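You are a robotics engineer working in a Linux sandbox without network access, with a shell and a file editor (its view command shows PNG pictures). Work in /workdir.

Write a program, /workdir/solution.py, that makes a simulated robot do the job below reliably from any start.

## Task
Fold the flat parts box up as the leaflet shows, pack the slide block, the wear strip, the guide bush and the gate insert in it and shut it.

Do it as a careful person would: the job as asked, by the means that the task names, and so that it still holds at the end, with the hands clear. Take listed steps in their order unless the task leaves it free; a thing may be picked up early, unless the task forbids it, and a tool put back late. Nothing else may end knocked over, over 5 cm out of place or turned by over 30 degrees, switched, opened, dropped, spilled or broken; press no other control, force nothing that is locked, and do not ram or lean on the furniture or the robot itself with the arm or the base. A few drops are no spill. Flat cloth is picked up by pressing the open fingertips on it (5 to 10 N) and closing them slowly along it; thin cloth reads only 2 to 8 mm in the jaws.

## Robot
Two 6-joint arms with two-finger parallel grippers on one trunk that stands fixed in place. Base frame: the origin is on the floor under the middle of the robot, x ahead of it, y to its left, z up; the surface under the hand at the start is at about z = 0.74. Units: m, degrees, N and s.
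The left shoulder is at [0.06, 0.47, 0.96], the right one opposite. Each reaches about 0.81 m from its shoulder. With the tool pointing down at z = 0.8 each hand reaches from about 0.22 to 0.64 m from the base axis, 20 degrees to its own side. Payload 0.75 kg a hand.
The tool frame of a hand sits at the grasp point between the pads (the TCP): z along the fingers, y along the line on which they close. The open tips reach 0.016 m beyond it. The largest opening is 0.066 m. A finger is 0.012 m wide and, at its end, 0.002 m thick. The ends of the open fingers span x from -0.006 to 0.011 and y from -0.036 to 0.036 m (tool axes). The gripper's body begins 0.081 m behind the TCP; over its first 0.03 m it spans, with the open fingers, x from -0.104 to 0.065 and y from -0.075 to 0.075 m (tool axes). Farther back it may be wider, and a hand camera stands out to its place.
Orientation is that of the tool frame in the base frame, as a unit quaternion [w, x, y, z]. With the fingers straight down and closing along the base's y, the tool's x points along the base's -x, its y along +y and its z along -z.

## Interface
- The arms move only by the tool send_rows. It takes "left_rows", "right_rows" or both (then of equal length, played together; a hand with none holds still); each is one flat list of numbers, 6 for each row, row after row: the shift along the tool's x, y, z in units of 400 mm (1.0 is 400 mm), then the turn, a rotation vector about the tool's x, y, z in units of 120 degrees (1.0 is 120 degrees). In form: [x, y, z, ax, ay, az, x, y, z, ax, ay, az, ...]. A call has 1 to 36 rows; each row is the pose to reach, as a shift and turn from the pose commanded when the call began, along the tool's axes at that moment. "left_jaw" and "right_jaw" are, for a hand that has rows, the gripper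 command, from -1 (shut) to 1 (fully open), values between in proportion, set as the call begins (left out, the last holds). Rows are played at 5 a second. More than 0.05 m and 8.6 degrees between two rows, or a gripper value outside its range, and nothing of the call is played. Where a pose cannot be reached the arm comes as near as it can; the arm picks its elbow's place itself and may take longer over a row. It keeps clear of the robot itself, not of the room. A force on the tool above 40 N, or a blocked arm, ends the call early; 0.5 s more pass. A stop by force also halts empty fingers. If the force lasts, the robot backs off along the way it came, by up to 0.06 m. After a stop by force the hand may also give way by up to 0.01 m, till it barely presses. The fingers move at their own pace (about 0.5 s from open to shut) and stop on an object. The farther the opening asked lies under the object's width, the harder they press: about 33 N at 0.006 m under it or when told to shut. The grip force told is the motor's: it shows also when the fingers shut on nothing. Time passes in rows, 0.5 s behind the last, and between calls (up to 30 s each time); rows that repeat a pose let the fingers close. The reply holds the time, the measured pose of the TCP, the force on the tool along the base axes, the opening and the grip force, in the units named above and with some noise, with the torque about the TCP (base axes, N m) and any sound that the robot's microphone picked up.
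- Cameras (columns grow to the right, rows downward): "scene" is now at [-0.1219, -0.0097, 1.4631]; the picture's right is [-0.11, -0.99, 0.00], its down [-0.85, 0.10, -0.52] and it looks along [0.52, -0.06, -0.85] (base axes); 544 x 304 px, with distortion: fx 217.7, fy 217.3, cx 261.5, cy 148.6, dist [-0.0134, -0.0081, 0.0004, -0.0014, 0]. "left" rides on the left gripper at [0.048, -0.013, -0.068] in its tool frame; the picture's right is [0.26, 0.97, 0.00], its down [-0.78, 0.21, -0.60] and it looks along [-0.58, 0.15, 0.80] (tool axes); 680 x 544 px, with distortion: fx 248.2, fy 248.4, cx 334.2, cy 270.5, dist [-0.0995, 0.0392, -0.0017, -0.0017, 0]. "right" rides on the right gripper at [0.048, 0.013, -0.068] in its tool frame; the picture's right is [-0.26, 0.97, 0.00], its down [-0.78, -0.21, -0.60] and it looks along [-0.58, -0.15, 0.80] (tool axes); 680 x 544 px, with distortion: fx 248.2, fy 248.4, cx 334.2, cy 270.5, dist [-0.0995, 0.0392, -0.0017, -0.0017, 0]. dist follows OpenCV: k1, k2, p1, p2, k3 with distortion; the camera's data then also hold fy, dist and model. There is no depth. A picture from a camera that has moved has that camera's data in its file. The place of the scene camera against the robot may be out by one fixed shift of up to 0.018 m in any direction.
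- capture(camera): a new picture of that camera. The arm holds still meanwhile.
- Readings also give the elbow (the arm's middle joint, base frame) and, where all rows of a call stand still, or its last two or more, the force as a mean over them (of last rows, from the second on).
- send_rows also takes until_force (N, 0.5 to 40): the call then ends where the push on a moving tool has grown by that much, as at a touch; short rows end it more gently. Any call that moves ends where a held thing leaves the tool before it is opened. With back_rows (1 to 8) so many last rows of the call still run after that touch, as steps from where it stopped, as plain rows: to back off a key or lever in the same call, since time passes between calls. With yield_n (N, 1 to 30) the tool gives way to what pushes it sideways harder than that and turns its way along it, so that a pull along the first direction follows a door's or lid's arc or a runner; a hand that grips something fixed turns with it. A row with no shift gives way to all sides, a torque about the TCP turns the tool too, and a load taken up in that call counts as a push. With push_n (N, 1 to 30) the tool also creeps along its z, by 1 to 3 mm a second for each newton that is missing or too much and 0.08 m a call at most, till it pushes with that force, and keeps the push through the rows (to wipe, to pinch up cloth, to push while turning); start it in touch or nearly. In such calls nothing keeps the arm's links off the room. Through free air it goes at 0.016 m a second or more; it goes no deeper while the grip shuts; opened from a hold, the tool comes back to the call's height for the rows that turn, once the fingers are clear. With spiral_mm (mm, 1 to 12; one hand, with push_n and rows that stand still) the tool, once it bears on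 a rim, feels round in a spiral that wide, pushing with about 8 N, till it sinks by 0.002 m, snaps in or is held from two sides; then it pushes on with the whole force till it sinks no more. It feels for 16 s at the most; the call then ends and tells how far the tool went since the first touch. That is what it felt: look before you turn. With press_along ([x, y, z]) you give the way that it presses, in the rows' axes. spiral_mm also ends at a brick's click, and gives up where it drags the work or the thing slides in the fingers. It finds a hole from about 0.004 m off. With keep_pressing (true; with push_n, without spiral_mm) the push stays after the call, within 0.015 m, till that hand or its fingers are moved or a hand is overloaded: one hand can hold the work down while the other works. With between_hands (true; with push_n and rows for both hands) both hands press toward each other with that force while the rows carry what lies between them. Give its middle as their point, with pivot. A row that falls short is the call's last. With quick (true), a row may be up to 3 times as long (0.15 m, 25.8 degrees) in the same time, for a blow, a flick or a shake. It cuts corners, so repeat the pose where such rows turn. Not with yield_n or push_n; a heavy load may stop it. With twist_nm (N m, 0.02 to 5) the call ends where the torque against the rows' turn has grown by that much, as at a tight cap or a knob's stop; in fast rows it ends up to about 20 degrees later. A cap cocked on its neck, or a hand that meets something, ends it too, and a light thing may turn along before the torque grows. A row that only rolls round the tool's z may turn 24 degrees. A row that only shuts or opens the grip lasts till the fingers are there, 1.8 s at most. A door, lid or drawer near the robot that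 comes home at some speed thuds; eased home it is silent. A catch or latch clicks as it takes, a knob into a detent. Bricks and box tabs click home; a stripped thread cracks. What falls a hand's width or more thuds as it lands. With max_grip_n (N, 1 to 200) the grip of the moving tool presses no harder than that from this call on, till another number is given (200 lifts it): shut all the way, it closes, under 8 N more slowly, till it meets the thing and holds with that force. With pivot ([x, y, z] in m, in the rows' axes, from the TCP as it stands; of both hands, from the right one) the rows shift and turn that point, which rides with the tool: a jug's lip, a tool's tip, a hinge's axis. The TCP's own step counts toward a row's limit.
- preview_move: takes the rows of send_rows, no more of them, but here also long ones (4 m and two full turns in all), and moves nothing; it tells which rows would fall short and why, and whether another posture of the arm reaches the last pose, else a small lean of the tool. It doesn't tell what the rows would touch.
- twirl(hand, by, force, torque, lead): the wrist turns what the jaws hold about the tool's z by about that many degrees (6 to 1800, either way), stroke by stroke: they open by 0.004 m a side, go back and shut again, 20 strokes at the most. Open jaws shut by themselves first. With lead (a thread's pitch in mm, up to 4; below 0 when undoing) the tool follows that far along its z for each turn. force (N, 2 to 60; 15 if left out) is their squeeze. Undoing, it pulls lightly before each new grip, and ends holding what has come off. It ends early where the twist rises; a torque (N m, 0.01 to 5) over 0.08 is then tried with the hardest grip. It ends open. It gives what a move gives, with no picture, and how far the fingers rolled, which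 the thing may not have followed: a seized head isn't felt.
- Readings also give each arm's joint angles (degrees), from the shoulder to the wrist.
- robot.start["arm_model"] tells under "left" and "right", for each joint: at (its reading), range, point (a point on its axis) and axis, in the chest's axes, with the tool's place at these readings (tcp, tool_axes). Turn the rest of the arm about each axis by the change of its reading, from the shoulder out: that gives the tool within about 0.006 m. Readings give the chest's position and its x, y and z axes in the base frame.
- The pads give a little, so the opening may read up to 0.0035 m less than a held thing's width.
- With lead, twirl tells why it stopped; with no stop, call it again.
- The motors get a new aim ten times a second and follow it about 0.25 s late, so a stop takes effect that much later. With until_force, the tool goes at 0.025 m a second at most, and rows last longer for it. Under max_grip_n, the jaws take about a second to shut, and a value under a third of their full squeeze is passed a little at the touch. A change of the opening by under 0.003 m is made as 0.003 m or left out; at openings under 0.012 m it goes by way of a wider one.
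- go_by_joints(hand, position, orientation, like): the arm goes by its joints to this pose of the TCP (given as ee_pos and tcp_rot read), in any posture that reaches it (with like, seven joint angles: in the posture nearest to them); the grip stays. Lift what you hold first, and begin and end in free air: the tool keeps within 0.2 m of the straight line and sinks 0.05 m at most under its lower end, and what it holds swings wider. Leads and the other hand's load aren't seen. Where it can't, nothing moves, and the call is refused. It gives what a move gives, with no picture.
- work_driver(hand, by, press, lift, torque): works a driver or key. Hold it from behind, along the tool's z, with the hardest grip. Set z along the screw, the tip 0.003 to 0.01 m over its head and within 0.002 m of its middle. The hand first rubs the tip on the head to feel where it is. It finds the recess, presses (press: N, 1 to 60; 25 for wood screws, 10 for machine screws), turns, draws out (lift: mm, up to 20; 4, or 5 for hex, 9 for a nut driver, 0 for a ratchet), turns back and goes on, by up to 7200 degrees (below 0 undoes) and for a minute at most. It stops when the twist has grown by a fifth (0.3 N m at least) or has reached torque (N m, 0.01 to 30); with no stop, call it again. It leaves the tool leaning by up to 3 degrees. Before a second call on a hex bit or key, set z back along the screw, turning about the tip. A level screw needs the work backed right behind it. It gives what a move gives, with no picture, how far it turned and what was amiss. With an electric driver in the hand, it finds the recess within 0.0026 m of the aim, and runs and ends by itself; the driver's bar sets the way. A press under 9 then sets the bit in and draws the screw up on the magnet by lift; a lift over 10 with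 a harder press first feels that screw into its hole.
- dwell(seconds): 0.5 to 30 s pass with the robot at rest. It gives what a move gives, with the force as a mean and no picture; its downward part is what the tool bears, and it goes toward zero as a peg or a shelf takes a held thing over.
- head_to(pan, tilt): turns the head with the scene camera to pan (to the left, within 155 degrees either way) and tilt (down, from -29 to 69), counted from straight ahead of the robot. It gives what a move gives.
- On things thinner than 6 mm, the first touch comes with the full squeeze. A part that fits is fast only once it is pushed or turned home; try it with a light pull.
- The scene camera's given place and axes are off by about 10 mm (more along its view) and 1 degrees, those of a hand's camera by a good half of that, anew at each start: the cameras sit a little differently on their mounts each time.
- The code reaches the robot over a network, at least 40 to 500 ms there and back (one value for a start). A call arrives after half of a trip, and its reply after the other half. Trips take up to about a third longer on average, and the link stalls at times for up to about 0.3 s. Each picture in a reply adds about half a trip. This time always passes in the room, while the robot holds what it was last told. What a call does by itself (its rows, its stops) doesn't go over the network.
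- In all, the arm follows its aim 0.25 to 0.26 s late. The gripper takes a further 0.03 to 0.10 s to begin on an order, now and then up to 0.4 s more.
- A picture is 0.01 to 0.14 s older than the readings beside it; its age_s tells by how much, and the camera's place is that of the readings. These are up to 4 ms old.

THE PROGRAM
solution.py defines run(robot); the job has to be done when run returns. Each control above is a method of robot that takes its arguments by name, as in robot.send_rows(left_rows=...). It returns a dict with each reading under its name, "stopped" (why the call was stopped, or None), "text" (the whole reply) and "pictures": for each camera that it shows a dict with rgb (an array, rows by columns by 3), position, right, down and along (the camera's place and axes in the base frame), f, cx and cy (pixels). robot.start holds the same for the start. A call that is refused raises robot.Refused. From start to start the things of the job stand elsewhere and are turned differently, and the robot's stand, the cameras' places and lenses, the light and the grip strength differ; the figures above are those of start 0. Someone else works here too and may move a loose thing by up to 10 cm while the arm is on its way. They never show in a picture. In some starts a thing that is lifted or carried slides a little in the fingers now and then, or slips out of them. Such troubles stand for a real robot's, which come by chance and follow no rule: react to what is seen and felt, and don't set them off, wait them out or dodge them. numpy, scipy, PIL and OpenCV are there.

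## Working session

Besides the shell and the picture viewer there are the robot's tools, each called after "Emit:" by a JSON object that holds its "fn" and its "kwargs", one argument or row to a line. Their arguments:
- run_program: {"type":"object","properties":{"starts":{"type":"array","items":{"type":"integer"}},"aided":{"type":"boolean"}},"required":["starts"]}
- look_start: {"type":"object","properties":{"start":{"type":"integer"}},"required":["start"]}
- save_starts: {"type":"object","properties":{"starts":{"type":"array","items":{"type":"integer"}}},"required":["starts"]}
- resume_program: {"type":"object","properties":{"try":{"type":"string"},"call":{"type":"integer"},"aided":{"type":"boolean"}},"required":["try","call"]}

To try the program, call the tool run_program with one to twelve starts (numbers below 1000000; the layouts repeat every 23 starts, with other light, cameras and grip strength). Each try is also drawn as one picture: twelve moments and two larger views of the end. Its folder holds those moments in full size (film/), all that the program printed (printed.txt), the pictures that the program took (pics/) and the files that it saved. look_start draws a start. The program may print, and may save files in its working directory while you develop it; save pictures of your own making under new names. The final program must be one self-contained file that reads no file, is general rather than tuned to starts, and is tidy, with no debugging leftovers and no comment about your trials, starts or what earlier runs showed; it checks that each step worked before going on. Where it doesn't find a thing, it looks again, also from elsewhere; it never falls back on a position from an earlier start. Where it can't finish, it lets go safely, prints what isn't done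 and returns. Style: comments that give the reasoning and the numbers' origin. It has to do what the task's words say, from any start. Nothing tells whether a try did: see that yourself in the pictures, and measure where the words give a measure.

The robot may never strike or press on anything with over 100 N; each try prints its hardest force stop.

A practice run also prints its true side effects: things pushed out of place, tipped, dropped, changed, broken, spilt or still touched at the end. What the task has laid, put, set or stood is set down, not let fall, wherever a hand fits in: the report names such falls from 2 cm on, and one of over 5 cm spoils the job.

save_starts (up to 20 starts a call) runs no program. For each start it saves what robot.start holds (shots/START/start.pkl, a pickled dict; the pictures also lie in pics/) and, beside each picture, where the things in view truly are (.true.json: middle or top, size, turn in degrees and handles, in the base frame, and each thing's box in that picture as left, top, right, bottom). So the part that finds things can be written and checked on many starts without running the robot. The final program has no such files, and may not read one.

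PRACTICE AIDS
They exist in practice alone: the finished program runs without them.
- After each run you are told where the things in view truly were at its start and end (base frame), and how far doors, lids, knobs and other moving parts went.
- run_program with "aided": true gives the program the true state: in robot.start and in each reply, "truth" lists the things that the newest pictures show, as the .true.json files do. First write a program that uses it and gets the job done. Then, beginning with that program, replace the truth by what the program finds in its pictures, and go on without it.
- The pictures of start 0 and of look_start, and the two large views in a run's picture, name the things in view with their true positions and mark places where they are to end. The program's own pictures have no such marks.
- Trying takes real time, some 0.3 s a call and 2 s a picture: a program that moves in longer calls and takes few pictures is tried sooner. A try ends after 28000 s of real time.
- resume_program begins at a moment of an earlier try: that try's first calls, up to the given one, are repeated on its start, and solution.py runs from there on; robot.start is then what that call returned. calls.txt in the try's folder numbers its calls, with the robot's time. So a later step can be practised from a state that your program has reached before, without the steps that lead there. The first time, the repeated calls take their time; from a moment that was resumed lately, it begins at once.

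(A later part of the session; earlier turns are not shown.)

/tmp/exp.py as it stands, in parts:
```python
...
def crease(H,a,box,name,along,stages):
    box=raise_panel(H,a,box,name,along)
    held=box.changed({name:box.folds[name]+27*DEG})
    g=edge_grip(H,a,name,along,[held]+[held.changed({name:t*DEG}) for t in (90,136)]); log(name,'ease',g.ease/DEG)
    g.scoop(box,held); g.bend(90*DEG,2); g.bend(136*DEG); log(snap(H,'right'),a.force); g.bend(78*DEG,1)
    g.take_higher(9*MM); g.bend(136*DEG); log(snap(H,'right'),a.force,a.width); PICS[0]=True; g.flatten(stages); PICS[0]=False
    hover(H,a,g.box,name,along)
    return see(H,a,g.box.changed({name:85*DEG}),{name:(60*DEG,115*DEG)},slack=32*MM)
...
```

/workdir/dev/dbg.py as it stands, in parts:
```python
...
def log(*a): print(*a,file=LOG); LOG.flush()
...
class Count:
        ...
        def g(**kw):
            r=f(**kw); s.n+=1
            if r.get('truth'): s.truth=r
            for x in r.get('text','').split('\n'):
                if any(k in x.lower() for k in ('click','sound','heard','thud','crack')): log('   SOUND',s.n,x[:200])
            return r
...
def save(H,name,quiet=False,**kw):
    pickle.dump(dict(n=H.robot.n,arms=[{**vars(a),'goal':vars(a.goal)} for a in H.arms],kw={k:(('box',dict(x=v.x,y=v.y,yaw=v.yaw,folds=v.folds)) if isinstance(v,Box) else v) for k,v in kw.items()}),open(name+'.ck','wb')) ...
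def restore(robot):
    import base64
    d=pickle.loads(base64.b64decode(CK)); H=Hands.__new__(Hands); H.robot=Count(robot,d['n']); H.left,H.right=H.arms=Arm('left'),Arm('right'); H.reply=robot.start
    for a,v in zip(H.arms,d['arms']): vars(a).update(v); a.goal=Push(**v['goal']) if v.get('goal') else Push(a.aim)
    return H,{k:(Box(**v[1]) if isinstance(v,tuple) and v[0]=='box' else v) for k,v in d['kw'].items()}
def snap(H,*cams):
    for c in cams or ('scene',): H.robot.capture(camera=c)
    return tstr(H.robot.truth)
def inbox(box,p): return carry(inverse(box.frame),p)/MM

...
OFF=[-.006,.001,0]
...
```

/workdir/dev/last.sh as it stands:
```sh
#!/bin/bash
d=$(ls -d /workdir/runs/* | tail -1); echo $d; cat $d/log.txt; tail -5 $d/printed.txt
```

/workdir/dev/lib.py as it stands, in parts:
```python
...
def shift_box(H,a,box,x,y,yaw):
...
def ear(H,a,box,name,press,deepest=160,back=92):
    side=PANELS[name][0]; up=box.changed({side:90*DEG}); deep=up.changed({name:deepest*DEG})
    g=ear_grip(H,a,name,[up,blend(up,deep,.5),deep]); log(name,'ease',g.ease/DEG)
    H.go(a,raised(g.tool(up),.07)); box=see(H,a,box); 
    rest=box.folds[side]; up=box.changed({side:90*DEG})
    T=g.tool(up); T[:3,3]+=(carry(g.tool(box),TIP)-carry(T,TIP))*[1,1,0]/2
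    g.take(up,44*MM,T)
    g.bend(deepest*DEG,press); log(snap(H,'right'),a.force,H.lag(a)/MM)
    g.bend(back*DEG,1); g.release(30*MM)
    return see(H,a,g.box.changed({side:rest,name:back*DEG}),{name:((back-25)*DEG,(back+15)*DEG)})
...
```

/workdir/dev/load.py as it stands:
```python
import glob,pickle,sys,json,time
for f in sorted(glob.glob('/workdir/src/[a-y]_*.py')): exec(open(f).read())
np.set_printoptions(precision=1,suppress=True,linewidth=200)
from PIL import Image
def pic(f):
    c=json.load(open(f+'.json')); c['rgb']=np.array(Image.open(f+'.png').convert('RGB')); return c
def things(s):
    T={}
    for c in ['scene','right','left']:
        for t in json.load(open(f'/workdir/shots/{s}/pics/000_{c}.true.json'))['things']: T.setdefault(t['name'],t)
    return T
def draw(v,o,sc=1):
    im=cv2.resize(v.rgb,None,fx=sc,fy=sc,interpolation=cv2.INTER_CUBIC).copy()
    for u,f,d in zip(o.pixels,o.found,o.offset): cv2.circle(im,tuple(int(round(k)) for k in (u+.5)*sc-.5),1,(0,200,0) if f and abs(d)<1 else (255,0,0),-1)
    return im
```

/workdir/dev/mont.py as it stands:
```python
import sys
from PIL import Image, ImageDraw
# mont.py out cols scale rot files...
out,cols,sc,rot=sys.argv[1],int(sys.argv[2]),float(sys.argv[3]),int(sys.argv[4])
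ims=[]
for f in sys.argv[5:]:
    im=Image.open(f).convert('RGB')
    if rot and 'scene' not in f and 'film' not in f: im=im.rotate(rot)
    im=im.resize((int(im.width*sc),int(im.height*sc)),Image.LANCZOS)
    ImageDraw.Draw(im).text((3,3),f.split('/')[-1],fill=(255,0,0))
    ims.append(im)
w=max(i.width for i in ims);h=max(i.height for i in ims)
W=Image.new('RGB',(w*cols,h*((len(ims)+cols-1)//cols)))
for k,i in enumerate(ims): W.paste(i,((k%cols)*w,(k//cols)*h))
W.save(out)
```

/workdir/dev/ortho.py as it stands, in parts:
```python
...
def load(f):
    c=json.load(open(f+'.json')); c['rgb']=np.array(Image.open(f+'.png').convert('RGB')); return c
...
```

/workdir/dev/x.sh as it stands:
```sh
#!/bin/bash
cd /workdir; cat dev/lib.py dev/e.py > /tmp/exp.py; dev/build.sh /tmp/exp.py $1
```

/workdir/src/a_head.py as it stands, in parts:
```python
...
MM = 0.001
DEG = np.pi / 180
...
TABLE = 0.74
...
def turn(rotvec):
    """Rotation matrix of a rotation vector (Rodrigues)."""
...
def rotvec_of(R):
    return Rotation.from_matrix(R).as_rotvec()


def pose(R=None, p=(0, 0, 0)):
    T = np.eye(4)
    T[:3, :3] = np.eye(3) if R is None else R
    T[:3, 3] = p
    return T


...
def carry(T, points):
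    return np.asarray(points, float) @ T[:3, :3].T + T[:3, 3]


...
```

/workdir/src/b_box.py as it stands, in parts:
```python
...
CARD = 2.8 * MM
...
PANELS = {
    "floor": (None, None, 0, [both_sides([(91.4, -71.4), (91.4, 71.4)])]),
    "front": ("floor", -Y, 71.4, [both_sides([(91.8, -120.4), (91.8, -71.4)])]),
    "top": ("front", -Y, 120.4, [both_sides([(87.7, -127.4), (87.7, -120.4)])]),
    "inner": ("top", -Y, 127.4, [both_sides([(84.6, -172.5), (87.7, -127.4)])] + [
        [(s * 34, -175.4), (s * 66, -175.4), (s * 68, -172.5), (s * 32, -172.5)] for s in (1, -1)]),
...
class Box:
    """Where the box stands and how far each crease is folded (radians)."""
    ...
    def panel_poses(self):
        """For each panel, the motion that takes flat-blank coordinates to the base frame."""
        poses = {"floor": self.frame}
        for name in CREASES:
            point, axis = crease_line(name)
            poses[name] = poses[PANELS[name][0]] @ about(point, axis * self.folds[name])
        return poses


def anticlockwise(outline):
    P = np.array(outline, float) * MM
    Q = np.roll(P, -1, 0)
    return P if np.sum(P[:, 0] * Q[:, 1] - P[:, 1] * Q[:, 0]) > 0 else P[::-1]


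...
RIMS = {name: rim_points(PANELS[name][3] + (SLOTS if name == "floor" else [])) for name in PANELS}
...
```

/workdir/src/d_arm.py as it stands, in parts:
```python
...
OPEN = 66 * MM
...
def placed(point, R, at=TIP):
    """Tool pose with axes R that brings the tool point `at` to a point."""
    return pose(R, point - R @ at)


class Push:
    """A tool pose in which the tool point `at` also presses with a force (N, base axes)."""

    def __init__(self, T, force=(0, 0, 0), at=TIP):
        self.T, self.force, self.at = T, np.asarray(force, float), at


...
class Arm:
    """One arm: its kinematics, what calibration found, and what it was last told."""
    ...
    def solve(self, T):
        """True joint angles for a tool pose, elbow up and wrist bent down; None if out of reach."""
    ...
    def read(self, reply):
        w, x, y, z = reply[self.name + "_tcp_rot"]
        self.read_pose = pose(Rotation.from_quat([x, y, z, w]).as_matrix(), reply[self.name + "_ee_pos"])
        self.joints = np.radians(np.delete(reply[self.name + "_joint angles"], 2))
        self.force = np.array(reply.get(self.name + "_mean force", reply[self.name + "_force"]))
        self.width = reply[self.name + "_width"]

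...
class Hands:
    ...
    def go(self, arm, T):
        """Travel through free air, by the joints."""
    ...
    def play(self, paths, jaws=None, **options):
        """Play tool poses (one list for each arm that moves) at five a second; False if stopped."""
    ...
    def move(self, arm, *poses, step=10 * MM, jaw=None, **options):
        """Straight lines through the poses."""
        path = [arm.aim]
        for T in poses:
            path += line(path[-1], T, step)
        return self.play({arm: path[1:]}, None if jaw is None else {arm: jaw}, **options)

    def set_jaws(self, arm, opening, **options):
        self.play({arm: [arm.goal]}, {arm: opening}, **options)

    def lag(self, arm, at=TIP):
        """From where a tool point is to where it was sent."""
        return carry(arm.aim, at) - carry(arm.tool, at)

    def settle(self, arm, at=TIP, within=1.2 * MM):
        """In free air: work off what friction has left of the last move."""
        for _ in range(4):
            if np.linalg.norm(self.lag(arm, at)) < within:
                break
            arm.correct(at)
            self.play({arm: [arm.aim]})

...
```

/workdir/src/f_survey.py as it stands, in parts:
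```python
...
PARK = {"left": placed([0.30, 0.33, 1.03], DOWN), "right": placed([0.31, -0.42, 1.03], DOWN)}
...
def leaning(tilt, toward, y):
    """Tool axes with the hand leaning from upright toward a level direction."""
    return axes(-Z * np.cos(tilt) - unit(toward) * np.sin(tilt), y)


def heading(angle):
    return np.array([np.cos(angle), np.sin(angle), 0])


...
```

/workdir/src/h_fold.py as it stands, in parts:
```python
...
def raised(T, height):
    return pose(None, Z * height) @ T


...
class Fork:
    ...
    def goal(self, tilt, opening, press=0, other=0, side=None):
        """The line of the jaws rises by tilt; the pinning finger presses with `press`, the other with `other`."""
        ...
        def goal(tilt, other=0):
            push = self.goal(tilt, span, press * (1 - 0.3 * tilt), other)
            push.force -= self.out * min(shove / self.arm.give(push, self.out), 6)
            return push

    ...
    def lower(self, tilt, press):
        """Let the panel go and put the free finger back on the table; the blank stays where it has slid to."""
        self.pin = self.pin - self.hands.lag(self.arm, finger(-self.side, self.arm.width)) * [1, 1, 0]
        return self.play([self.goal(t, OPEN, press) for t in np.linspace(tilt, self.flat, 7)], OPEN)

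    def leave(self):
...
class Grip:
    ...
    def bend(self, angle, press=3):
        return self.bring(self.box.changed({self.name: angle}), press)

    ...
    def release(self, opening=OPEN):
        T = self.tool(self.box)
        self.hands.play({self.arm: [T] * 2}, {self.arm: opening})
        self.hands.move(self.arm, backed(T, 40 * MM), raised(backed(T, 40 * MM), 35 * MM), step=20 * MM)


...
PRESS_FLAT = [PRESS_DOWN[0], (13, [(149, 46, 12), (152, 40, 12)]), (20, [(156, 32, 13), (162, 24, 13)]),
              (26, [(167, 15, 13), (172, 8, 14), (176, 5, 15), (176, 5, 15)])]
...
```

Emit:
{"fn": "resume_program", "kwargs": {
  "try": "063_start0",
  "call": 482,
  "aided": true
}}

```text
start 0: the program ran to its end; ended at 923 s after 150 calls; force stops 2, the hardest at 48 N; side effects: none; picture: runs/064_start0/film.png
truly, at the start (base frame, m): flat parts box middle [0.352, -0.146, 0.741], turned -98.0 degrees; slide block middle [0.473, 0.059, 0.761], turned 160.0 degrees; flat parts box inside top [0.354, -0.146, 0.743], turned -98.0 degrees; wear strip middle [0.417, 0.172, 0.76], turned 160.0 degrees; guide bush middle [0.387, 0.091, 0.761], turned 160.0 degrees; gate insert middle [0.503, 0.14, 0.76], turned 160.0 degrees; flat parts box right side middle [0.336, -0.261, 0.741], turned to 0.0 degrees (shut 90.0, open 0.0); flat parts box back wall middle [0.448, -0.159, 0.741], turned to -0.0 degrees (shut 90.0, open 0.0); flat parts box right back ear middle [0.431, -0.274, 0.741], turned to 0.0 degrees (shut 90.0, open 0.0); flat parts box front wall middle [0.257, -0.132, 0.741], turned to -0.0 degrees (shut 90.0, open 0.0); flat parts box right front ear middle [0.239, -0.247, 0.741], turned to -0.0 degrees (shut 90.0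, open 0.0); grey kit board middle [0.449, 0.123, 0.746], turned 160.0 degrees; flat parts box wall top middle [0.23, -0.128, 0.741], turned to -0.0 degrees (shut 90.0, open 0.0); flat parts box left side middle [0.369, -0.031, 0.741], turned to 0.0 degrees (shut 90.0, open 0.0); flat parts box lid middle [0.538, -0.172, 0.741], turned to 0.0 degrees (shut 90.0, open 0.0); flat parts box right lid wing middle [0.526, -0.277, 0.741], turned to 0.0 degrees (shut 90.0, open 0.0)
truly, at the end (base frame, m): flat parts box middle [0.347, -0.077, 0.741], turned -164.0 degrees; slide block middle [0.473, 0.059, 0.761], turned 160.0 degrees; flat parts box inside top [0.348, -0.078, 0.743], turned -164.0 degrees; wear strip middle [0.417, 0.172, 0.76], turned 160.0 degrees; guide bush middle [0.387, 0.091, 0.761], turned 160.0 degrees; gate insert middle [0.503, 0.14, 0.76], turned 160.0 degrees; flat parts box lid flap middle [0.416, -0.319, 0.762], turned to 95.1 degrees (shut 90.0, open 0.0); flat parts box lid middle [0.399, -0.257, 0.742], turned to 0.0 degrees (shut 90.0, open 0.0); flat parts box left lid wing middle [0.481, -0.236, 0.76], turned to 95.6 degrees (shut 90.0, open 0.0); flat parts box right lid wing middle [0.316, -0.283, 0.76], turned to 90.8 degrees (shut 90.0, open 0.0); flat parts box back wall middle [0.374, -0.169, 0.741], turned to -0.0 degrees (shut 90.0, open 0.0); flat parts box right back ear middle [0.305, -0.173, 0.766], turned to 62.0 degrees (shut 90.0, open 0.0); flat parts box left back ear middle [0.429, -0.128, 0.767], turned to 82.3 degrees (shut 90.0, open 0.0); flat parts box left side middle [0.436, -0.051, 0.766], turned to 88.8 degrees (shut 90.0, open 0.0); flat parts box right side middle [0.259, -0.102, 0.766], turned to 90.7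 degrees (shut 90.0, open 0.0); blue t-shirt middle [0.543, -0.671, 0.786], its own corners (two of the hem, then the upper outer ends) [[0.586, -0.573, 0.742], [0.567, -0.605, 0.741], [0.503, -0.574, 0.771], [0.518, -0.575, 0.744]], the middle of its top edge [0.522, -0.73, 0.819], 12% lying open
truly, parts that move: flat parts box right side turns from 90 (shut) to 0 (open) degrees: 0 at the start, 0 to 91.2 on the way, 90.7 at the end; flat parts box back wall turns from 90 (shut) to 0 (open) degrees: -0 at the start, -1 to 0.4 on the way, -0 at the end; flat parts box right back ear turns from 90 (shut) to 0 (open) degrees: 0 at the start, -38 to 153.6 on the way, 62 at the end; flat parts box front wall turns from 90 (shut) to 0 (open) degrees: -0 at the start, -0 to 89.6 on the way, 89.5 at the end; flat parts box right front ear turns from 90 (shut) to 0 (open) degrees: -0 at the start, -0 to 89.6 on the way, 89.6 at the end; flat parts box wall top turns from 90 (shut) to 0 (open) degrees: -0 at the start, -0 to 84.3 on the way, 81.8 at the end; flat parts box left side turns from 90 (shut) to 0 (open) degrees: 0 at the start, 0 to 88.9 on the way, 88.8 at the end; flat parts box lid turns from 90 (shut) to 0 (open) degrees: 0 at the start, -0.5 to 0.4 on the way, 0 at the end
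```

```bash
cd /workdir; dev/last.sh | cut -c1-250 | head -90
```

```text
/workdir/runs/064_start0
shift by left side 28.29837237376268
seen [320.2 -218.7 y-67.4] RS=91 LS=89 FW=89 WT=82 IW=97 RBE=69 LBE=83 RFE=90 LFE=90 RW=92 fit 0.71 | true [328 -220 742 y-67 t0] LS=89 LBE=83 LFE=90 WT=82 IW=97 FW=90 RBE=69 RS=91
  CHEAT [320.6 -218.8 y-67.3] RS=91 LS=88 FW=90 WT=82 IW=97 RBE=69 LBE=83 RFE=90 LFE=90 RW=92 fit 0.75
  ck 485
   grip width 1.8 [-0.3  0.4  4.9] [ 0.9  0.6 -0.1]
seen [319.6 -308.5 y-66.7] RS=92 LS=89 FW=89 WT=82 IW=97 RBE=69 LBE=83 RFE=90 LFE=90 RW=92 fit 0.70 | true [327 -310 742 y-67 t0] LS=89 LFE=90 LBE=83 WT=82 IW=97 FW=90 RBE=69 RS=91 RW=91
  CHEAT [319.0 -308.7 y-66.7] RS=92 LS=89 FW=89 WT=82 IW=97 RBE=69 LBE=83 RFE=90 LFE=90 RW=91 fit 0.70
  ck 495
seen [320.7 -307.9 y-66.5] RS=92 LS=89 FW=89 WT=82 IW=97 RBE=69 LBE=83 RFE=90 LFE=90 RW=91 fit 0.91 | true [327 -310 742 y-67 t0] LBE=83 RW=91 LS=89 RBE=69 LFE=90 RS=91 WT=82
  ck 498
   give 9.204801673931026
      squeezed (span 60.8) A (-21.6 2.1) B (40.0 -0.5) w 61.6 g 9.3 [-2.7  7.1 25.5] 
      tilted A (-29.1 2.3) B (31.4 9.4) w 60.9 g 9.0 [ 0.   9.4 15.9] 
      tilted A (-40.5 3.1) B (7.8 30.5) w 55.6 g 9.9 [-7.5  6.6 26.8] 
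      squeezed (span 58.8) A (-17.5 2.3) B (41.6 0.3) w 59.2 g 7.6 [ 0.1  4.6 20.5] 
      tilted A (-23.4 3.5) B (9.4 27.7) w 40.9 g 0.1 [-1.7  5.9 18.1] 
   pump stop None [-1.7  5.9 18.1]
   reckoned [331.2 -331.3 y-66.5] RS
seen [346.8 -345.0 y-60.9] RS=92 LS=89 FW=89 WT=82 IW=97 RBE=69 LBE=83 RFE=90 LFE=90 RW=91 LW=42 fit 0.89 | true [353 -347 742 y-61 t0] LW=42 LBE=83 RW=91 LS=89 RBE=69 LFE=90 RS=91
  ck 514
left wing ease 14.037160164277878
   grip width 2.8 [-1.9 -1.8  9.9] [-6.8  4.2 -7.4]
   risen width 1.8 [11.7  9.5 -5.5] [-4.9  4.  -1.8] [341.0 -334.7 y-60.9] RS=92 LS=89 FW=89 WT=82 IW=97 RBE=69 LBE=83 RFE=90 LFE=90 RW=91 LW=69
[350 -343 742 y-60 t0] LW=134 LBE=83 RW=91 RBE=69 LS=89 RS=91 LFE=90 [-7.6 -2.9  9.6]
[351 -343 742 y-60 t0] LW=135 LBE=83 RW=91 RBE=69 LS=89 RS=91 LFE=90 [-9.7 -3.2 10. ] 0.0018
   flatten 0 (146, 46, 12) [350 -344 742 y-60 t0] LW=146 LBE=83 RW=91 RBE=69 LS=89 RS=91 LFE=90 [ 0.   4.8 20.6] [-2.4  6.4  1.3]
   flatten 13 (152, 40, 12) [348 -347 742 y-60 t0] LW=163 LBE=82 RW=91 RBE=69 LS=89 RS=91 LFE=90 [ 7.8  6.2 12.7] [2.  7.9 5.1]
   flatten 20 (162, 24, 13) [348 -347 742 y-60 t0] LW=158 LBE=82 RW=91 RBE=69 LS=89 RS=91 LFE=90 IW=97 [ 3.2  5.4 13.7] [ 6.9 -0.5  1.6]
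   flatten 26 (176, 5, 15) [350 -348 742 y-60 t0] LW=170 LBE=82 RW=91 RBE=69 LS=89 RS=91 LFE=90 IW=97 WT=82 [ 3.1  5.4 12.7] [ 7.  -3.7  0.2]
seen [343.2 -349.7 y-62.6] RS=92 LS=89 FW=89 WT=82 IW=97 RBE=69 LBE=83 RFE=90 LFE=90 RW=91 LW=96 fit 0.88 | true [350 -352 742 y-63 t0] LW=96 LBE=82 LS=89 RW=91 RBE=69 LFE=90 WT=82
  ck 545
CHECKPOINT lwing 545 t=788
right back ear ease 31.341270776207633
seen [344.7 -349.8 y-62.6] RS=91 LS=89 FW=90 WT=82 IW=97 RBE=69 LBE=83 RFE=90 LFE=90 RW=90 LW=96 fit 0.81 | true [350 -352 742 y-63 t0] RBE=69 RS=91 RW=91 LBE=82 WT=82 IW=97 FW=90 LS=89 LW=96 LFE=90
  ck 548
   grip width 1.8 [-1.  -0.8  3.9] [ 1.9 -0.6  1.1]
[346 -362 741 y-57 t0] RBE=154 RS=91 RFE=90 IW=97 WT=82 FW=90 LBE=82 RW=91 LS=89 LFE=90 [ 7.5  1.8 -0.8] [ 1.3 -0.2  0.9]
seen [362.7 -341.9 y-68.0] RS=91 LS=89 FW=90 WT=82 IW=97 RBE=71 LBE=83 RFE=90 LFE=90 RW=90 LW=96 fit 0.02 | true [341 -427 741 y-25 t0] RBE=61 RS=91 RW=91 LBE=82 WT=82 IW=97 FW=90 LS=89 LW=96 LFE=90
  CHEAT [335.1 -424.3 y-24.7] RS=90 LS=89 FW=91 WT=82 IW=97 RBE=62 LBE=84 RFE=90 LFE=90 RW=91 LW=96 fit 0.71
  ck 560
shift by right side 19.9059205259051
seen [336.0 -426.4 y-24.4] RS=91 LS=89 FW=91 WT=82 IW=97 RBE=62 LBE=84 RFE=90 LFE=90 RW=91 LW=96 fit 0.83 | true [341 -427 741 y-25 t0] RS=91 RFE=90 RBE=61 WT=82 IW=97 FW=90 LBE=82 LFE=90 LS=89
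  ck 563
   grip width 1.8 [ 1.1 -0.5  3.7] [ 1.3 -0.1  0.2]
seen [327.8 -141.2 y-155.7] RS=91 LS=88 FW=92 WT=82 IW=97 RBE=62 LBE=83 RFE=90 LFE=90 RW=91 LW=96 fit 0.79 | true [337 -143 742 y-156 t0] RS=91 RFE=90 RBE=62 WT=82 IW=97 FW=90 LFE=90 LBE=82 LS=89 RW=91
  ck 572
seen [330.1 -141.8 y-155.9] RS=91 LS=89 FW=92 WT=82 IW=97 RBE=62 LBE=83 RFE=90 LFE=90 RW=91 LW=95 fit 0.80 | true [337 -143 742 y-156 t0] LW=96 RW=91 RBE=62 LBE=82 LS=89 RS=91 WT=82 IW=97
  ck 575
   give 5.250863194733111
      squeezed (span 60.8) A (-20.3 2.7) B (39.1 -0.1) w 59.5 g 7.7 [ 4.7 -9.6 22.8] 
      tilted A (-35.9 3.0) B (18.2 9.9) w 54.6 g 8.4 [ 8.1 -3.3 10.6] 
      tilted A (-41.1 3.2) B (2.3 29.5) w 50.8 g 8.9 [  1.  -11.8  26.7] 
   STOP stops so far: 1, the hardest at 43 N / stopped in row 2 (right hand): the force on the tool passed its limit at 43 N (the readings are from after the stop); the commanded pose is now the measured one
   pump stop stopped in row 2 (right hand): the force on the tool passed its limit at 43 N (the readings are from after the stop); the commanded pose is now the measured one [2.4 2.8 2.7]
   reckoned [323.9 -122.2 y-155.9] R
seen [334.7 -111.8 y-159.2] RS=91 LS=90 FW=92 WT=82 IW=97 RBE=62 LBE=83 RFE=90 LFE=90 FLAP=18 RW=91 LW=95 fit 0.82 | true [341 -113 742 y-159 t0] FLAP=18 LW=96 RW=91 RBE=62 LBE=82 LS=89 RS=91 WT=82
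  ck 590
   give 5.268957797357019
      squeezed (span 59.2) A (-17.2 3.1) B (41.5 0.1) w 58.8 g 6.5 [  7.9 -10.1  20.7] 
      tilted A (-34.5 3.0) B (16.3 8.8) w 51.1 g 7.8 [ 1.4 -5.9 11.9] 
      tilted A (-39.4 3.5) B (-1.7 26.2) w 44.1 g 11.5 [ 3.8 -9.2 26.4] 
   STOP stops so far: 2, the hardest at 48 N / stopped in row 2 (right hand): the force on the tool passed its limit at 48 N (the readings are from after the stop); the commanded pose is now the measured one
   pump stop stopped in row 2 (right hand): the force on the tool passed its limit at 48 N (the readings are from after the stop); the commanded pose is now the measured one [-0.9  0.9  6.6]
   reckoned [328.7 -93.6 y-159.2] RS
seen [336.2 -84.7 y-162.0] RS=91 LS=90 FW=92 WT=82 IW=97 RBE=62 LBE=83 RFE=90 LFE=90 FLAP=31 RW=91 LW=96 fit 0.85 | true [343 -85 742 y-162 t0] FLAP=30 LW=96 RW=91 RBE=62 LBE=82 LS=89 RS=91 WT=82 IW=97
  ck 603
flap ease 27.448419247083805
   grip width 4.6 [ 0.7 -1.1  9.5] [ 0.2 -4.7 -3.9]
   risen width 2.1 [ 4.3  1.6 -4.3] [ 1.2 -5.7 -1.9] [339.9 -96.1 y-162.0] RS=91 LS=90 FW=92 WT=82 IW=97 RBE=62 LBE=83 RFE=90 LFE=90 FLAP=58 RW=91 LW=96
[350 -95 742 y-163 t0] FLAP=135 LW=96 RW=91 RBE=62 LBE=82 LS=89 RS=91 IW=97 WT=82 FW=90 LFE=90 [-4.4 -3.8 11.3]
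[352 -94 742 y-163 t0] FLAP=134 LW=96 RW=91 RBE=62 LBE=82 LS=89 RS=91 IW=97 WT=82 FW=90 LFE=90 [-4.9 -5.8  6.9] 0.0018
   flatten 0 (146, 46, 12) [353 -94 742 y-164 t0] FLAP=144 LW=96 RW=91 RBE=62 LBE=82 LS=89 RS=91 IW=97 WT=82 FW=90 LFE=90 [ 3.2 -5.3 20.3] [-1.  -2.1  0.1]
   flatten 13 (152, 40, 12) [351 -94 742 y-164 t0] FLAP=161 LW=96 RW=91 RBE=62 LBE=82 LS=89 RS=91 IW=97 WT=82 FW=90 LFE=90 [ 4.6 -0.2 10.3] [ 4.9 -0.1  4.6]
   flatten 20 (162, 24, 13) [352 -88 741 y-164 t0] FLAP=155 LW=96 RW=91 RBE=62 LBE=82 LS=89 RS=91 IW=97 WT=82 FW=90 LFE=90 [ 3.9 -0.3 11.7] [1.1 3.6 1. ]
   flatten 26 (176, 5, 15) [351 -85 742 y-164 t0] FLAP=170 LW=96 RW=91 RBE=62 LBE=82 LS=89 RS=91 IW=97 WT=82 FW=90 LFE=90 [ 5.1 -0.3  9.2] [-0.8  3.8  0. ]
seen [344.1 -72.6 y-167.7] RS=91 LS=91 FW=92 WT=82 IW=97 RBE=62 LBE=82 RFE=90 LFE=90 FLAP=96 RW=91 LW=96 fit 0.41 | true [347 -77 741 y-164 t0] FLAP=95 LW=96 RW=91 RBE=62 LBE=82 LS=89 RS=91 WT=82 IW=97 FW=90
  CHEAT [340.2 -76.1 y-163.9] RS=91 LS=90 FW=90 WT=82 IW=97 RBE=62 LBE=82 RFE=90 LFE=90 FLAP=96 RW=91 LW=96 fit 0.89
  ck 632
CHECKPOINT flap 632 t=922
```

```bash
cd /workdir; ls runs/064_start0/pics/*.png | xargs -n1 basename | tr '\n' ' '; grep -n "" runs/064_start0/calls.txt | sed -n '546,562p' | cut -c1-220; python3 dev/mont.py /tmp/m.png 3 0.62 0 $(ls runs/064_start0/pics/*.png | sed -n '12,15p;28,29p')
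```

```text
552_right.png 555_right.png 566_right.png 569_right.png 586_right.png 598_right.png 604_right.png 606_right.png 608_right.png 610_right.png 612_right.png 618_right.png 621_right.png 628_right.png 633_right.png 636_right.png 646_right.png 649_right.png 664_right.png 678_right.png 688_right.png 694_right.png 696_right.png 698_right.png 700_right.png 702_right.png 708_right.png 546:546 792.4 s go_by_joints
547:547 793.4 s send_rows
548:548 793.6 s capture
549:549 795.7 s send_rows
550:550 797.1 s send_rows
551:551 798.1 s send_rows
552:552 799.7 s send_rows
553:553 800.8 s send_rows
554:554 805.0 s send_rows
555:555 805.3 s capture
556:556 808.8 s send_rows
557:557 810.4 s send_rows
558:558 812.0 s send_rows
559:559 813.2 s send_rows
560:560 813.4 s capture
561:561 817.5 s go_by_joints
562:562 818.5 s send_rows
```

View /tmp/m.png

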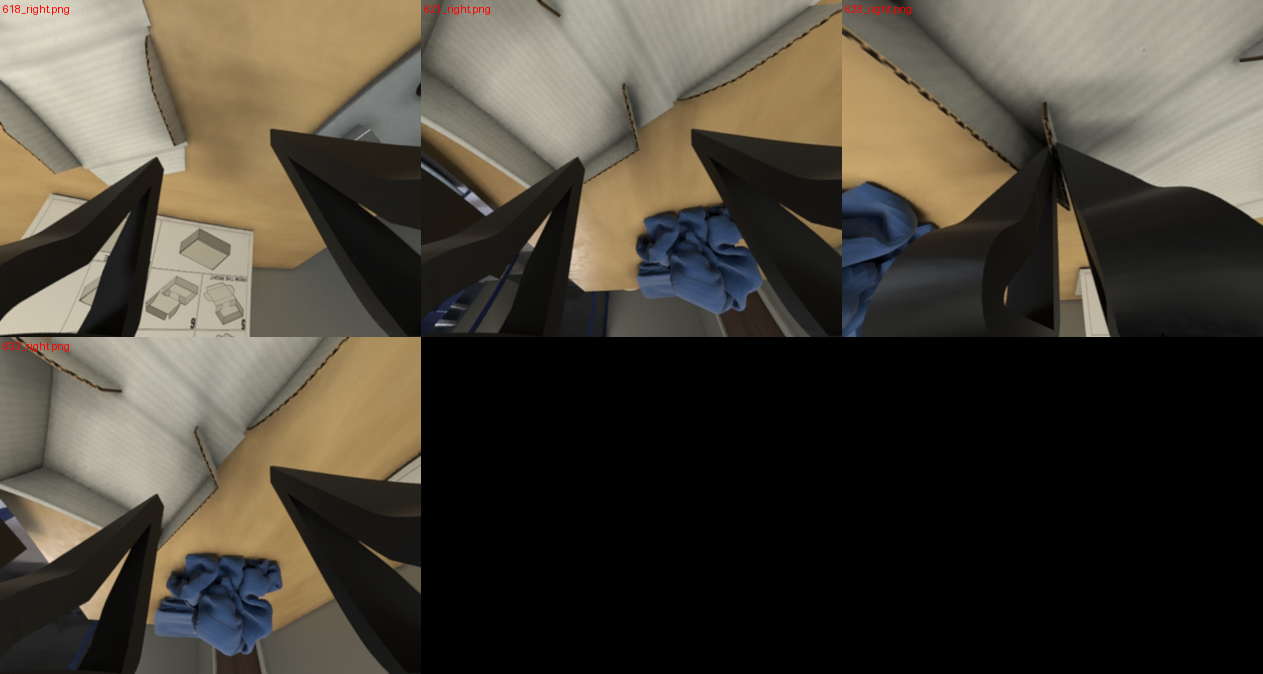

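```bash
cd /workdir
cat > src/k_pack.py <<'E'
# ---------------------------------------------------------------- packing
# name: size (mm), its place in the box (mm). The long parts go in the back row, as the hand leans
# in over the front wall; all stay 15 mm clear of where wings and flap come down.
PARTS = {
    "slide block": ((50, 32, 18), (-35, 23)),
    "wear strip": ((54, 28, 16), (35, 23)),
    "guide bush": ((36, 36, 18), (-35, -25)),
    "gate insert": ((34, 34, 17), (35, -25)),
}
CARRY_HEIGHT = 64 * MM   # the walls are 52 mm high


class Transfer:
    """One way to take a part and set it in the box; the hand leans, as the box is at the end of its reach."""

    def __init__(self, arm, name, part, box, toward, side, lean, way):
        size, place = PARTS[name]
        self.width = np.abs(np.cross(toward, Z)) @ size * MM if name != "guide bush" else size[0] * MM
        R = leaning(lean, toward, side * np.cross(toward, Z))
        seat = placed(R @ Z * (size[2] * MM / 2 - 4.5 * MM) / np.cos(lean), R)
        target = box.frame @ pose(turn(Z * (-np.pi / 2 - np.arctan2(toward[1], toward[0]))), np.r_[place, size[2] / 2] * MM + Z * CARD)
        self.pick, self.place = part @ seat, target @ seat
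        swing = rotvec_of(target[:3, :3] @ part[:3, :3].T)[2]
        swing -= 2 * np.pi * np.sign(swing) * way
        height = TABLE + CARRY_HEIGHT + size[2] * MM / 2
        n = int(max(np.linalg.norm(target[:2, 3] - part[:2, 3]) / (20 * MM), abs(swing) / (7 * DEG))) + 1
        self.path = [pose(turn(Z * swing * k / n) @ part[:3, :3], np.r_[part[:2, 3] + (target[:2, 3] - part[:2, 3]) * k / n, height]) @ seat
                     for k in range(n + 1)]
        self.ease = path_ease(arm, [self.pick] + self.path + [self.place])


def path_ease(arm, path):
    """The least ease along a path; none if a joint would have to flip on the way."""
    ease = min(arm.ease(T) for T in path)
    if ease > 0 and np.abs(np.diff([arm.solve(T) for T in path], axis=0)).max() > 40 * DEG:
        return -1.0
    return ease


def best_transfer(arm, name, part, box):
    directions = np.radians(np.arange(0, 360, 30 if name == "guide bush" else 90))
    leans = np.radians((12, 18, 24) if PARTS[name][1][1] < 0 else (20, 27, 34, 40))
    choice = [Transfer(arm, name, part, box, heading(d), side, lean, way) for d in directions for side in (1, -1) for lean in leans for way in (0, 1)]
    # A grip across the length leaves only 6 mm beside each finger, so it is second choice.
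    return max(choice, key=lambda t: min(t.ease, 12 * DEG) - 7 * DEG * (t.width > 40 * MM) - 0.1 * DEG * len(t.path))
E
cat > /tmp/t4.py <<'E'
exec(open('/workdir/dev/load.py').read())
l=Arm('left')
for s in range(23):
    T=things(s); o=[]
    for n in PARTS:
        if n not in T: o.append('-'); continue
        p=pose(turn(Z*T[n]['yaw']*DEG),T[n]['centre'])
        t=best_transfer(l,n,p,Box(.32,-.14,-156*DEG)); o.append('r%.2f e%3d w%d n%d l%d'%(np.linalg.norm((p[:3,3]-l.shoulder)[:2]),t.ease/DEG,t.width/MM,len(t.path),np.degrees(np.arccos(-t.pick[2,2]))+.5))
    k=T.get('grey kit board'); print(s,' | '.join(o),[T[n]['yaw'] for n in PARTS if n in T],k and k['centre'][:2])
E
time python3 /tmp/t4.py
```

```text
0 r0.58 e  9 w32 n13 l40 | r0.47 e  6 w28 n20 l40 | r0.50 e 13 w36 n11 l24 | r0.55 e 12 w34 n19 l24 [160.0, 160.0, 160.0, 160.0] [0.449, 0.123]
1 r0.44 e  9 w32 n19 l40 | r0.39 e  9 w28 n20 l40 | r0.47 e 13 w36 n12 l24 | r0.36 e 12 w34 n20 l24 [-115.0, -115.0, -115.0, -115.0] [0.34, 0.177]
2 r0.49 e  9 w32 n19 l40 | r0.37 e  9 w28 n25 l40 | r0.42 e 13 w36 n16 l24 | r0.45 e 12 w34 n24 l24 [-179.0, -179.0, -179.0, -179.0] [0.424, 0.244]
3 r0.37 e  9 w32 n20 l40 | r0.50 e  9 w28 n18 l40 | r0.45 e 13 w36 n18 l24 | r0.43 e 12 w34 n15 l24 [-7.0, -7.0, -7.0, -7.0] [0.375, 0.168]
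4 r0.52 e  9 w32 n14 l40 | r0.51 e  7 w28 n23 l40 | r0.45 e 13 w36 n16 l24 | r0.57 e 12 w34 n19 l24 [103.0, 103.0, 103.0, 103.0] [0.469, 0.152]
5 r0.50 e  9 w32 n11 l40 | r0.53 e  9 w28 n17 l40 | r0.45 e 13 w36 n13 l24 | r0.57 e 12 w34 n11 l24 [69.0, 69.0, 69.0, 69.0] [0.389, 0.067]
6 r0.55 e  9 w32 n12 l40 | r0.42 e  9 w28 n17 l40 | r0.49 e 13 w36 n9 l24 | r0.49 e 12 w34 n17 l24 [-180.0, -180.0, -180.0, -180.0] [0.372, 0.105]
7 r0.57 e  9 w32 n12 l40 | r0.53 e  7 w28 n20 l40 | r0.48 e 13 w36 n13 l24 | r0.61 e 12 w34 n17 l24 [107.0, 107.0, 107.0, 107.0] [0.467, 0.099]
8 r0.47 e  9 w32 n13 l40 | r0.59 e  9 w28 n14 l40 | r0.51 e 13 w36 n13 l24 | r0.55 e 12 w34 n10 l24 [17.0, 17.0, 17.0, 17.0] [0.393, 0.052]
9 r0.48 e  9 w32 n16 l40 | r0.61 e  9 w28 n17 l40 | r0.55 e 13 w36 n16 l24 | r0.55 e 12 w34 n13 l24 [5.0, 5.0, 5.0, 5.0] None
10 r0.48 e  3 w32 n19 l34 | r0.59 e  9 w28 n17 l40 | r0.56 e 13 w36 n17 l24 | r0.51 e 12 w34 n15 l24 [-21.0, -21.0, -21.0, -21.0] None
11 r0.47 e  9 w32 n19 l40 | r0.60 e  9 w28 n21 l40 | r0.54 e 13 w36 n20 l24 | r0.54 e 12 w34 n17 l24 [10.0, 10.0, 10.0, 10.0] None
12 r0.51 e  9 w32 n22 l40 | r0.42 e  9 w28 n21 l40 | r0.51 e 13 w36 n16 l24 | r0.42 e 12 w34 n24 l24 [-121.0, -121.0, -121.0, -121.0] [0.443, 0.229]
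13 r0.58 e  1 w32 n14 l34 | r0.50 e  9 w28 n14 l40 | r0.59 e 13 w36 n8 l24 | r0.49 e 12 w34 n17 l24 [-133.0, -133.0, -133.0, -133.0] [0.415, 0.077]
14 r0.51 e  9 w32 n16 l40 | r0.53 e  9 w28 n24 l40 | r0.45 e 13 w36 n18 l24 | r0.58 e 12 w34 n19 l24 [90.0, 90.0, 90.0, 90.0] None
15 r0.47 e  9 w32 n24 l40 | r0.45 e  9 w28 n25 l40 | r0.52 e 13 w36 n19 l24 | r0.39 e 12 w34 n23 l24 [-84.0, -84.0, -84.0, -84.0] [0.445, 0.24]
16 r0.64 e  9 w32 n13 l40 | r0.52 e  7 w28 n19 l40 | r0.55 e 13 w36 n11 l24 | r0.61 e 12 w34 n20 l24 [160.0, 160.0, 160.0, 160.0] [0.492, 0.091]
17 r0.58 e  9 w32 n20 l40 | r0.46 e  9 w28 n24 l40 | r0.52 e 13 w36 n16 l24 | r0.53 e 12 w34 n25 l24 [-170.0, -170.0, -170.0, -170.0] [0.505, 0.211]
18 r0.42 e  9 w50 n21 l40 | r0.52 e  9 w54 n17 l40 | r0.51 e 13 w36 n17 l24 | r0.43 e 12 w34 n17 l24 [-32.0, -32.0, -32.0, -32.0] None
19 r0.50 e  7 w32 n18 l34 | r0.57 e  4 w28 n14 l34 | r0.59 e 13 w36 n14 l24 | r0.48 e 12 w34 n15 l24 [-58.0, -58.0, -58.0, -58.0] [0.435, 0.1]
20 r0.54 e  9 w32 n16 l40 | r0.42 e  9 w28 n21 l40 | r0.48 e 13 w36 n13 l24 | r0.49 e 12 w34 n21 l24 [-177.0, -177.0, -177.0, -177.0] None
21 r0.62 e  9 w32 n13 l40 | r0.50 e  9 w28 n19 l40 | r0.54 e 13 w36 n10 l24 | r0.58 e 12 w34 n19 l24 [163.0, 163.0, 163.0, 163.0] [0.471, 0.1]
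22 r0.47 e  7 w32 n21 l34 | r0.53 e  9 w54 n18 l40 | r0.55 e 13 w36 n17 l24 | r0.44 e 12 w34 n18 l24 [-55.0, -55.0, -55.0, -55.0] [0.447, 0.171]
real	0m26.302s
user	0m26.216s
sys	0m0.116s
```

```bash
cd /workdir; python3 - <<'E'
s=open('src/d_arm.py').read()
s=s.replace('''class Push:''','''def hand_balls(T, opening):
    """The hand as spheres (centres, radii): slide rail, brackets, wrist and the tapering fingers."""
    balls = [(0, y, -100, 26) for y in (-50, -25, 0, 25, 50)] + [(-50, 0, -110, 30), (-78, 0, -110, 30), (45, 0, -88, 25)]
    balls += [(0, 0, z, 40) for z in (-140, -180, -220)]
    balls += [(x, s * (opening / MM / 2 + r), z, r) for s in (1, -1)
              for x, z, r in ((3, 10, 4), (2, -5, 8), (0, -25, 13), (0, -50, 18), (0, -70, 20))]
    balls = np.array(balls) * MM
    return carry(T, balls[:, :3]), balls[:, 3]


def clearance(T, opening, points):
    centres, radii = hand_balls(T, opening)
    return (np.linalg.norm(centres[:, None] - points, axis=2) - radii[:, None]).min()


class Push:''')
open('src/d_arm.py','w').write(s)
s=open('src/b_box.py').read()
s=s.replace('''        return poses


def anticlockwise''','''        return poses

    def rims(self, panels=PANELS):
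        poses = self.panel_poses()
        return np.vstack([carry(poses[name], RIMS[name][0]) for name in panels])


def anticlockwise''')
open('src/b_box.py','w').write(s)
s=open('src/k_pack.py').read()
s=s.replace('''        self.ease = path_ease(arm, [self.pick] + self.path + [self.place])
''','''        self.ease = path_ease(arm, [self.pick] + self.path + [self.place])
        self.room = clearance(self.place, self.width + 8 * MM, box.rims(["top", "left side", "right side"]))
''').replace("min(t.ease, 12 * DEG) -","min(t.ease, 10 * DEG, t.room / MM * DEG) -").replace("(12, 18, 24) if PARTS[name][1][1] < 0 else (20, 27, 34, 40)","(6, 12, 18, 24) if PARTS[name][1][1] < 0 else (16, 22, 28, 34)")
open('src/k_pack.py','w').write(s)
s=open('src/h_fold.py').read()
s=s.replace('''        return self.play([self.goal(t, OPEN, press) for t in np.linspace(tilt, self.flat, 7)], OPEN)
''','''        # Opening the jaws of a steeply tilted hand would drive the pinning finger into the table.
        return (self.play([self.goal(t, self.arm.width, press) for t in np.linspace(tilt, 16 * DEG, 4)])
                and self.play([self.goal(t, OPEN, press) for t in np.linspace(14 * DEG, self.flat, 4)], OPEN))
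''')
open('src/h_fold.py','w').write(s)
s=open('dev/lib.py').read()
s=s.replace("    g.bend(back*DEG,1); g.release(30*MM)","    g.bend(back*DEG,press); g.release(30*MM)")
s+='''
def pack_one(H,box,name,part):
    l=H.left; t=best_transfer(l,name,part,box); log(name,'ease %.0f room %.0f w %.0f lean %.0f'%(t.ease/DEG,t.room/MM,t.width/MM,np.degrees(np.arccos(-t.pick[2,2]))),'camera up',t.pick[2,0]>0)
    H.go(l,raised(t.path[0],.02)); H.move(l,raised(t.pick,.025),jaw=min(t.width+24*MM,OPEN),max_grip_n=200); H.settle(l); H.move(l,t.pick); H.settle(l)
    H.set_jaws(l,0); log('  width %.1f'%(l.width/MM),H.lag(l)/MM,l.force)
    H.move(l,t.path[0]); ok=H.play({l:t.path}); H.settle(l); log('  carried %.1f'%(l.width/MM),ok,H.lag(l)/MM,l.force,snap(H,'left'))
    H.move(l,raised(t.place,.008),step=8*MM); H.settle(l); H.move(l,raised(t.place,-.002),step=3*MM); log('  down',H.lag(l)/MM,l.force)
    H.set_jaws(l,t.width+8*MM); H.move(l,raised(t.place,.07),step=15*MM); snap(H,'left')
    log('  ',[(x['name'],inbox(box,np.array(x['centre'])+[OFF[0],OFF[1],0]),x['tilt']) for x in H.robot.truth['truth'] if x['name'] in PARTS])
'''
open('dev/lib.py','w').write(s)
E
cat > dev/e.py <<'E'
TP={'slide block':(.473,.059,.761),'wear strip':(.417,.172,.76),'guide bush':(.387,.091,.761),'gate insert':(.503,.14,.76)}
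def run(robot):
    H,kw=restore(robot); box=kw['box']; a=H.right; l=H.left
    box=ear(H,a,box,'right back ear',6,deepest=165)
    box=shift_box(H,a,box,.33,-.10,-158)
    H.go(a,PARK['right'])
    for n in PARTS:
        pack_one(H,box,n,pose(turn(Z*160*DEG),np.array(TP[n])+[OFF[0],OFF[1],0]))
    H.go(l,PARK['left'])
    save(H,'packed',box=box)
E
dev/x.sh runs/064_start0/flap.ck
```

```text
resume call 632
```

Emit:
{"fn": "resume_program", "kwargs": {
  "try": "064_start0",
  "call": 632,
  "aided": true
}}

```text
start 0: the program ran to its end; ended at 1079 s after 110 calls; force stops 2, the hardest at 48 N; side effects: none; picture: runs/065_start0/film.png
truly, at the start (base frame, m): flat parts box middle [0.352, -0.146, 0.741], turned -98.0 degrees; slide block middle [0.473, 0.059, 0.761], turned 160.0 degrees; flat parts box inside top [0.354, -0.146, 0.743], turned -98.0 degrees; wear strip middle [0.417, 0.172, 0.76], turned 160.0 degrees; guide bush middle [0.387, 0.091, 0.761], turned 160.0 degrees; gate insert middle [0.503, 0.14, 0.76], turned 160.0 degrees; flat parts box right side middle [0.336, -0.261, 0.741], turned to 0.0 degrees (shut 90.0, open 0.0); flat parts box back wall middle [0.448, -0.159, 0.741], turned to -0.0 degrees (shut 90.0, open 0.0); flat parts box right back ear middle [0.431, -0.274, 0.741], turned to 0.0 degrees (shut 90.0, open 0.0); flat parts box front wall middle [0.257, -0.132, 0.741], turned to -0.0 degrees (shut 90.0, open 0.0); flat parts box right front ear middle [0.239, -0.247, 0.741], turned to -0.0 degrees (shut 90.0, open 0.0); grey kit board middle [0.449, 0.123, 0.746], turned 160.0 degrees; flat parts box wall top middle [0.23, -0.128, 0.741], turned to -0.0 degrees (shut 90.0, open 0.0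); flat parts box left side middle [0.369, -0.031, 0.741], turned to 0.0 degrees (shut 90.0, open 0.0); flat parts box lid middle [0.538, -0.172, 0.741], turned to 0.0 degrees (shut 90.0, open 0.0); flat parts box right lid wing middle [0.526, -0.277, 0.741], turned to 0.0 degrees (shut 90.0, open 0.0)
truly, at the end (base frame, m): flat parts box middle [0.339, -0.101, 0.741], turned -158.0 degrees; slide block middle [0.379, -0.109, 0.752], turned 112.0 degrees; flat parts box inside top [0.339, -0.103, 0.743], turned -158.0 degrees; wear strip middle [0.316, -0.136, 0.751], turned 112.0 degrees; guide bush middle [0.362, -0.066, 0.752], turned -158.0 degrees; gate insert middle [0.296, -0.09, 0.751], turned 112.0 degrees; flat parts box right lid wing middle [0.329, -0.31, 0.76], turned to 90.8 degrees (shut 90.0, open 0.0); flat parts box lid flap middle [0.432, -0.335, 0.762], turned to 95.0 degrees (shut 90.0, open 0.0); flat parts box lid middle [0.408, -0.275, 0.742], turned to -0.0 degrees (shut 90.0, open 0.0); flat parts box right back ear middle [0.306, -0.189, 0.765], turned to 86.8 degrees (shut 90.0, open 0.0); flat parts box left lid wing middle [0.489, -0.246, 0.76], turned to 95.6 degrees (shut 90.0, open 0.0); flat parts box back wall middle [0.374, -0.19, 0.741], turned to 0.0 degrees (shut 90.0, open 0.0); grey kit board middle [0.449, 0.123, 0.746], turned 160.0 degrees; flat parts box right side middle [0.254, -0.135, 0.766], turned to 91.2 degrees (shut 90.0, open 0.0); flat parts box left back ear middle [0.425, -0.144, 0.767], turned to 82.3 degrees (shut 90.0, open 0.0); blue t-shirt middle [0.543, -0.671, 0.786], its own corners (two of the hem, then the upper outer ends) [[0.586, -0.573, 0.742], [0.567, -0.605, 0.741], [0.503, -0.574, 0.771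], [0.518, -0.575, 0.744]], the middle of its top edge [0.522, -0.73, 0.819], 12% lying open
truly, parts that move: flat parts box right side turns from 90 (shut) to 0 (open) degrees: 0 at the start, 0 to 91.4 on the way, 91.2 at the end; flat parts box back wall turns from 90 (shut) to 0 (open) degrees: -0 at the start, -0.5 to 0.3 on the way, 0 at the end; flat parts box right back ear turns from 90 (shut) to 0 (open) degrees: 0 at the start, 0 to 158 on the way, 86.8 at the end; flat parts box front wall turns from 90 (shut) to 0 (open) degrees: -0 at the start, -0 to 89.5 on the way, 89.5 at the end; flat parts box right front ear turns from 90 (shut) to 0 (open) degrees: -0 at the start, -0 to -0 on the way, -0 at the end; flat parts box wall top turns from 90 (shut) to 0 (open) degrees: -0 at the start, -0 to 82.1 on the way, 81.7 at the end; flat parts box left side turns from 90 (shut) to 0 (open) degrees: 0 at the start, 0 to 88.8 on the way, 88.8 at the end; flat parts box lid turns from 90 (shut) to 0 (open) degrees: 0 at the start, -0.5 to 0.4 on the way, -0 at the end
```

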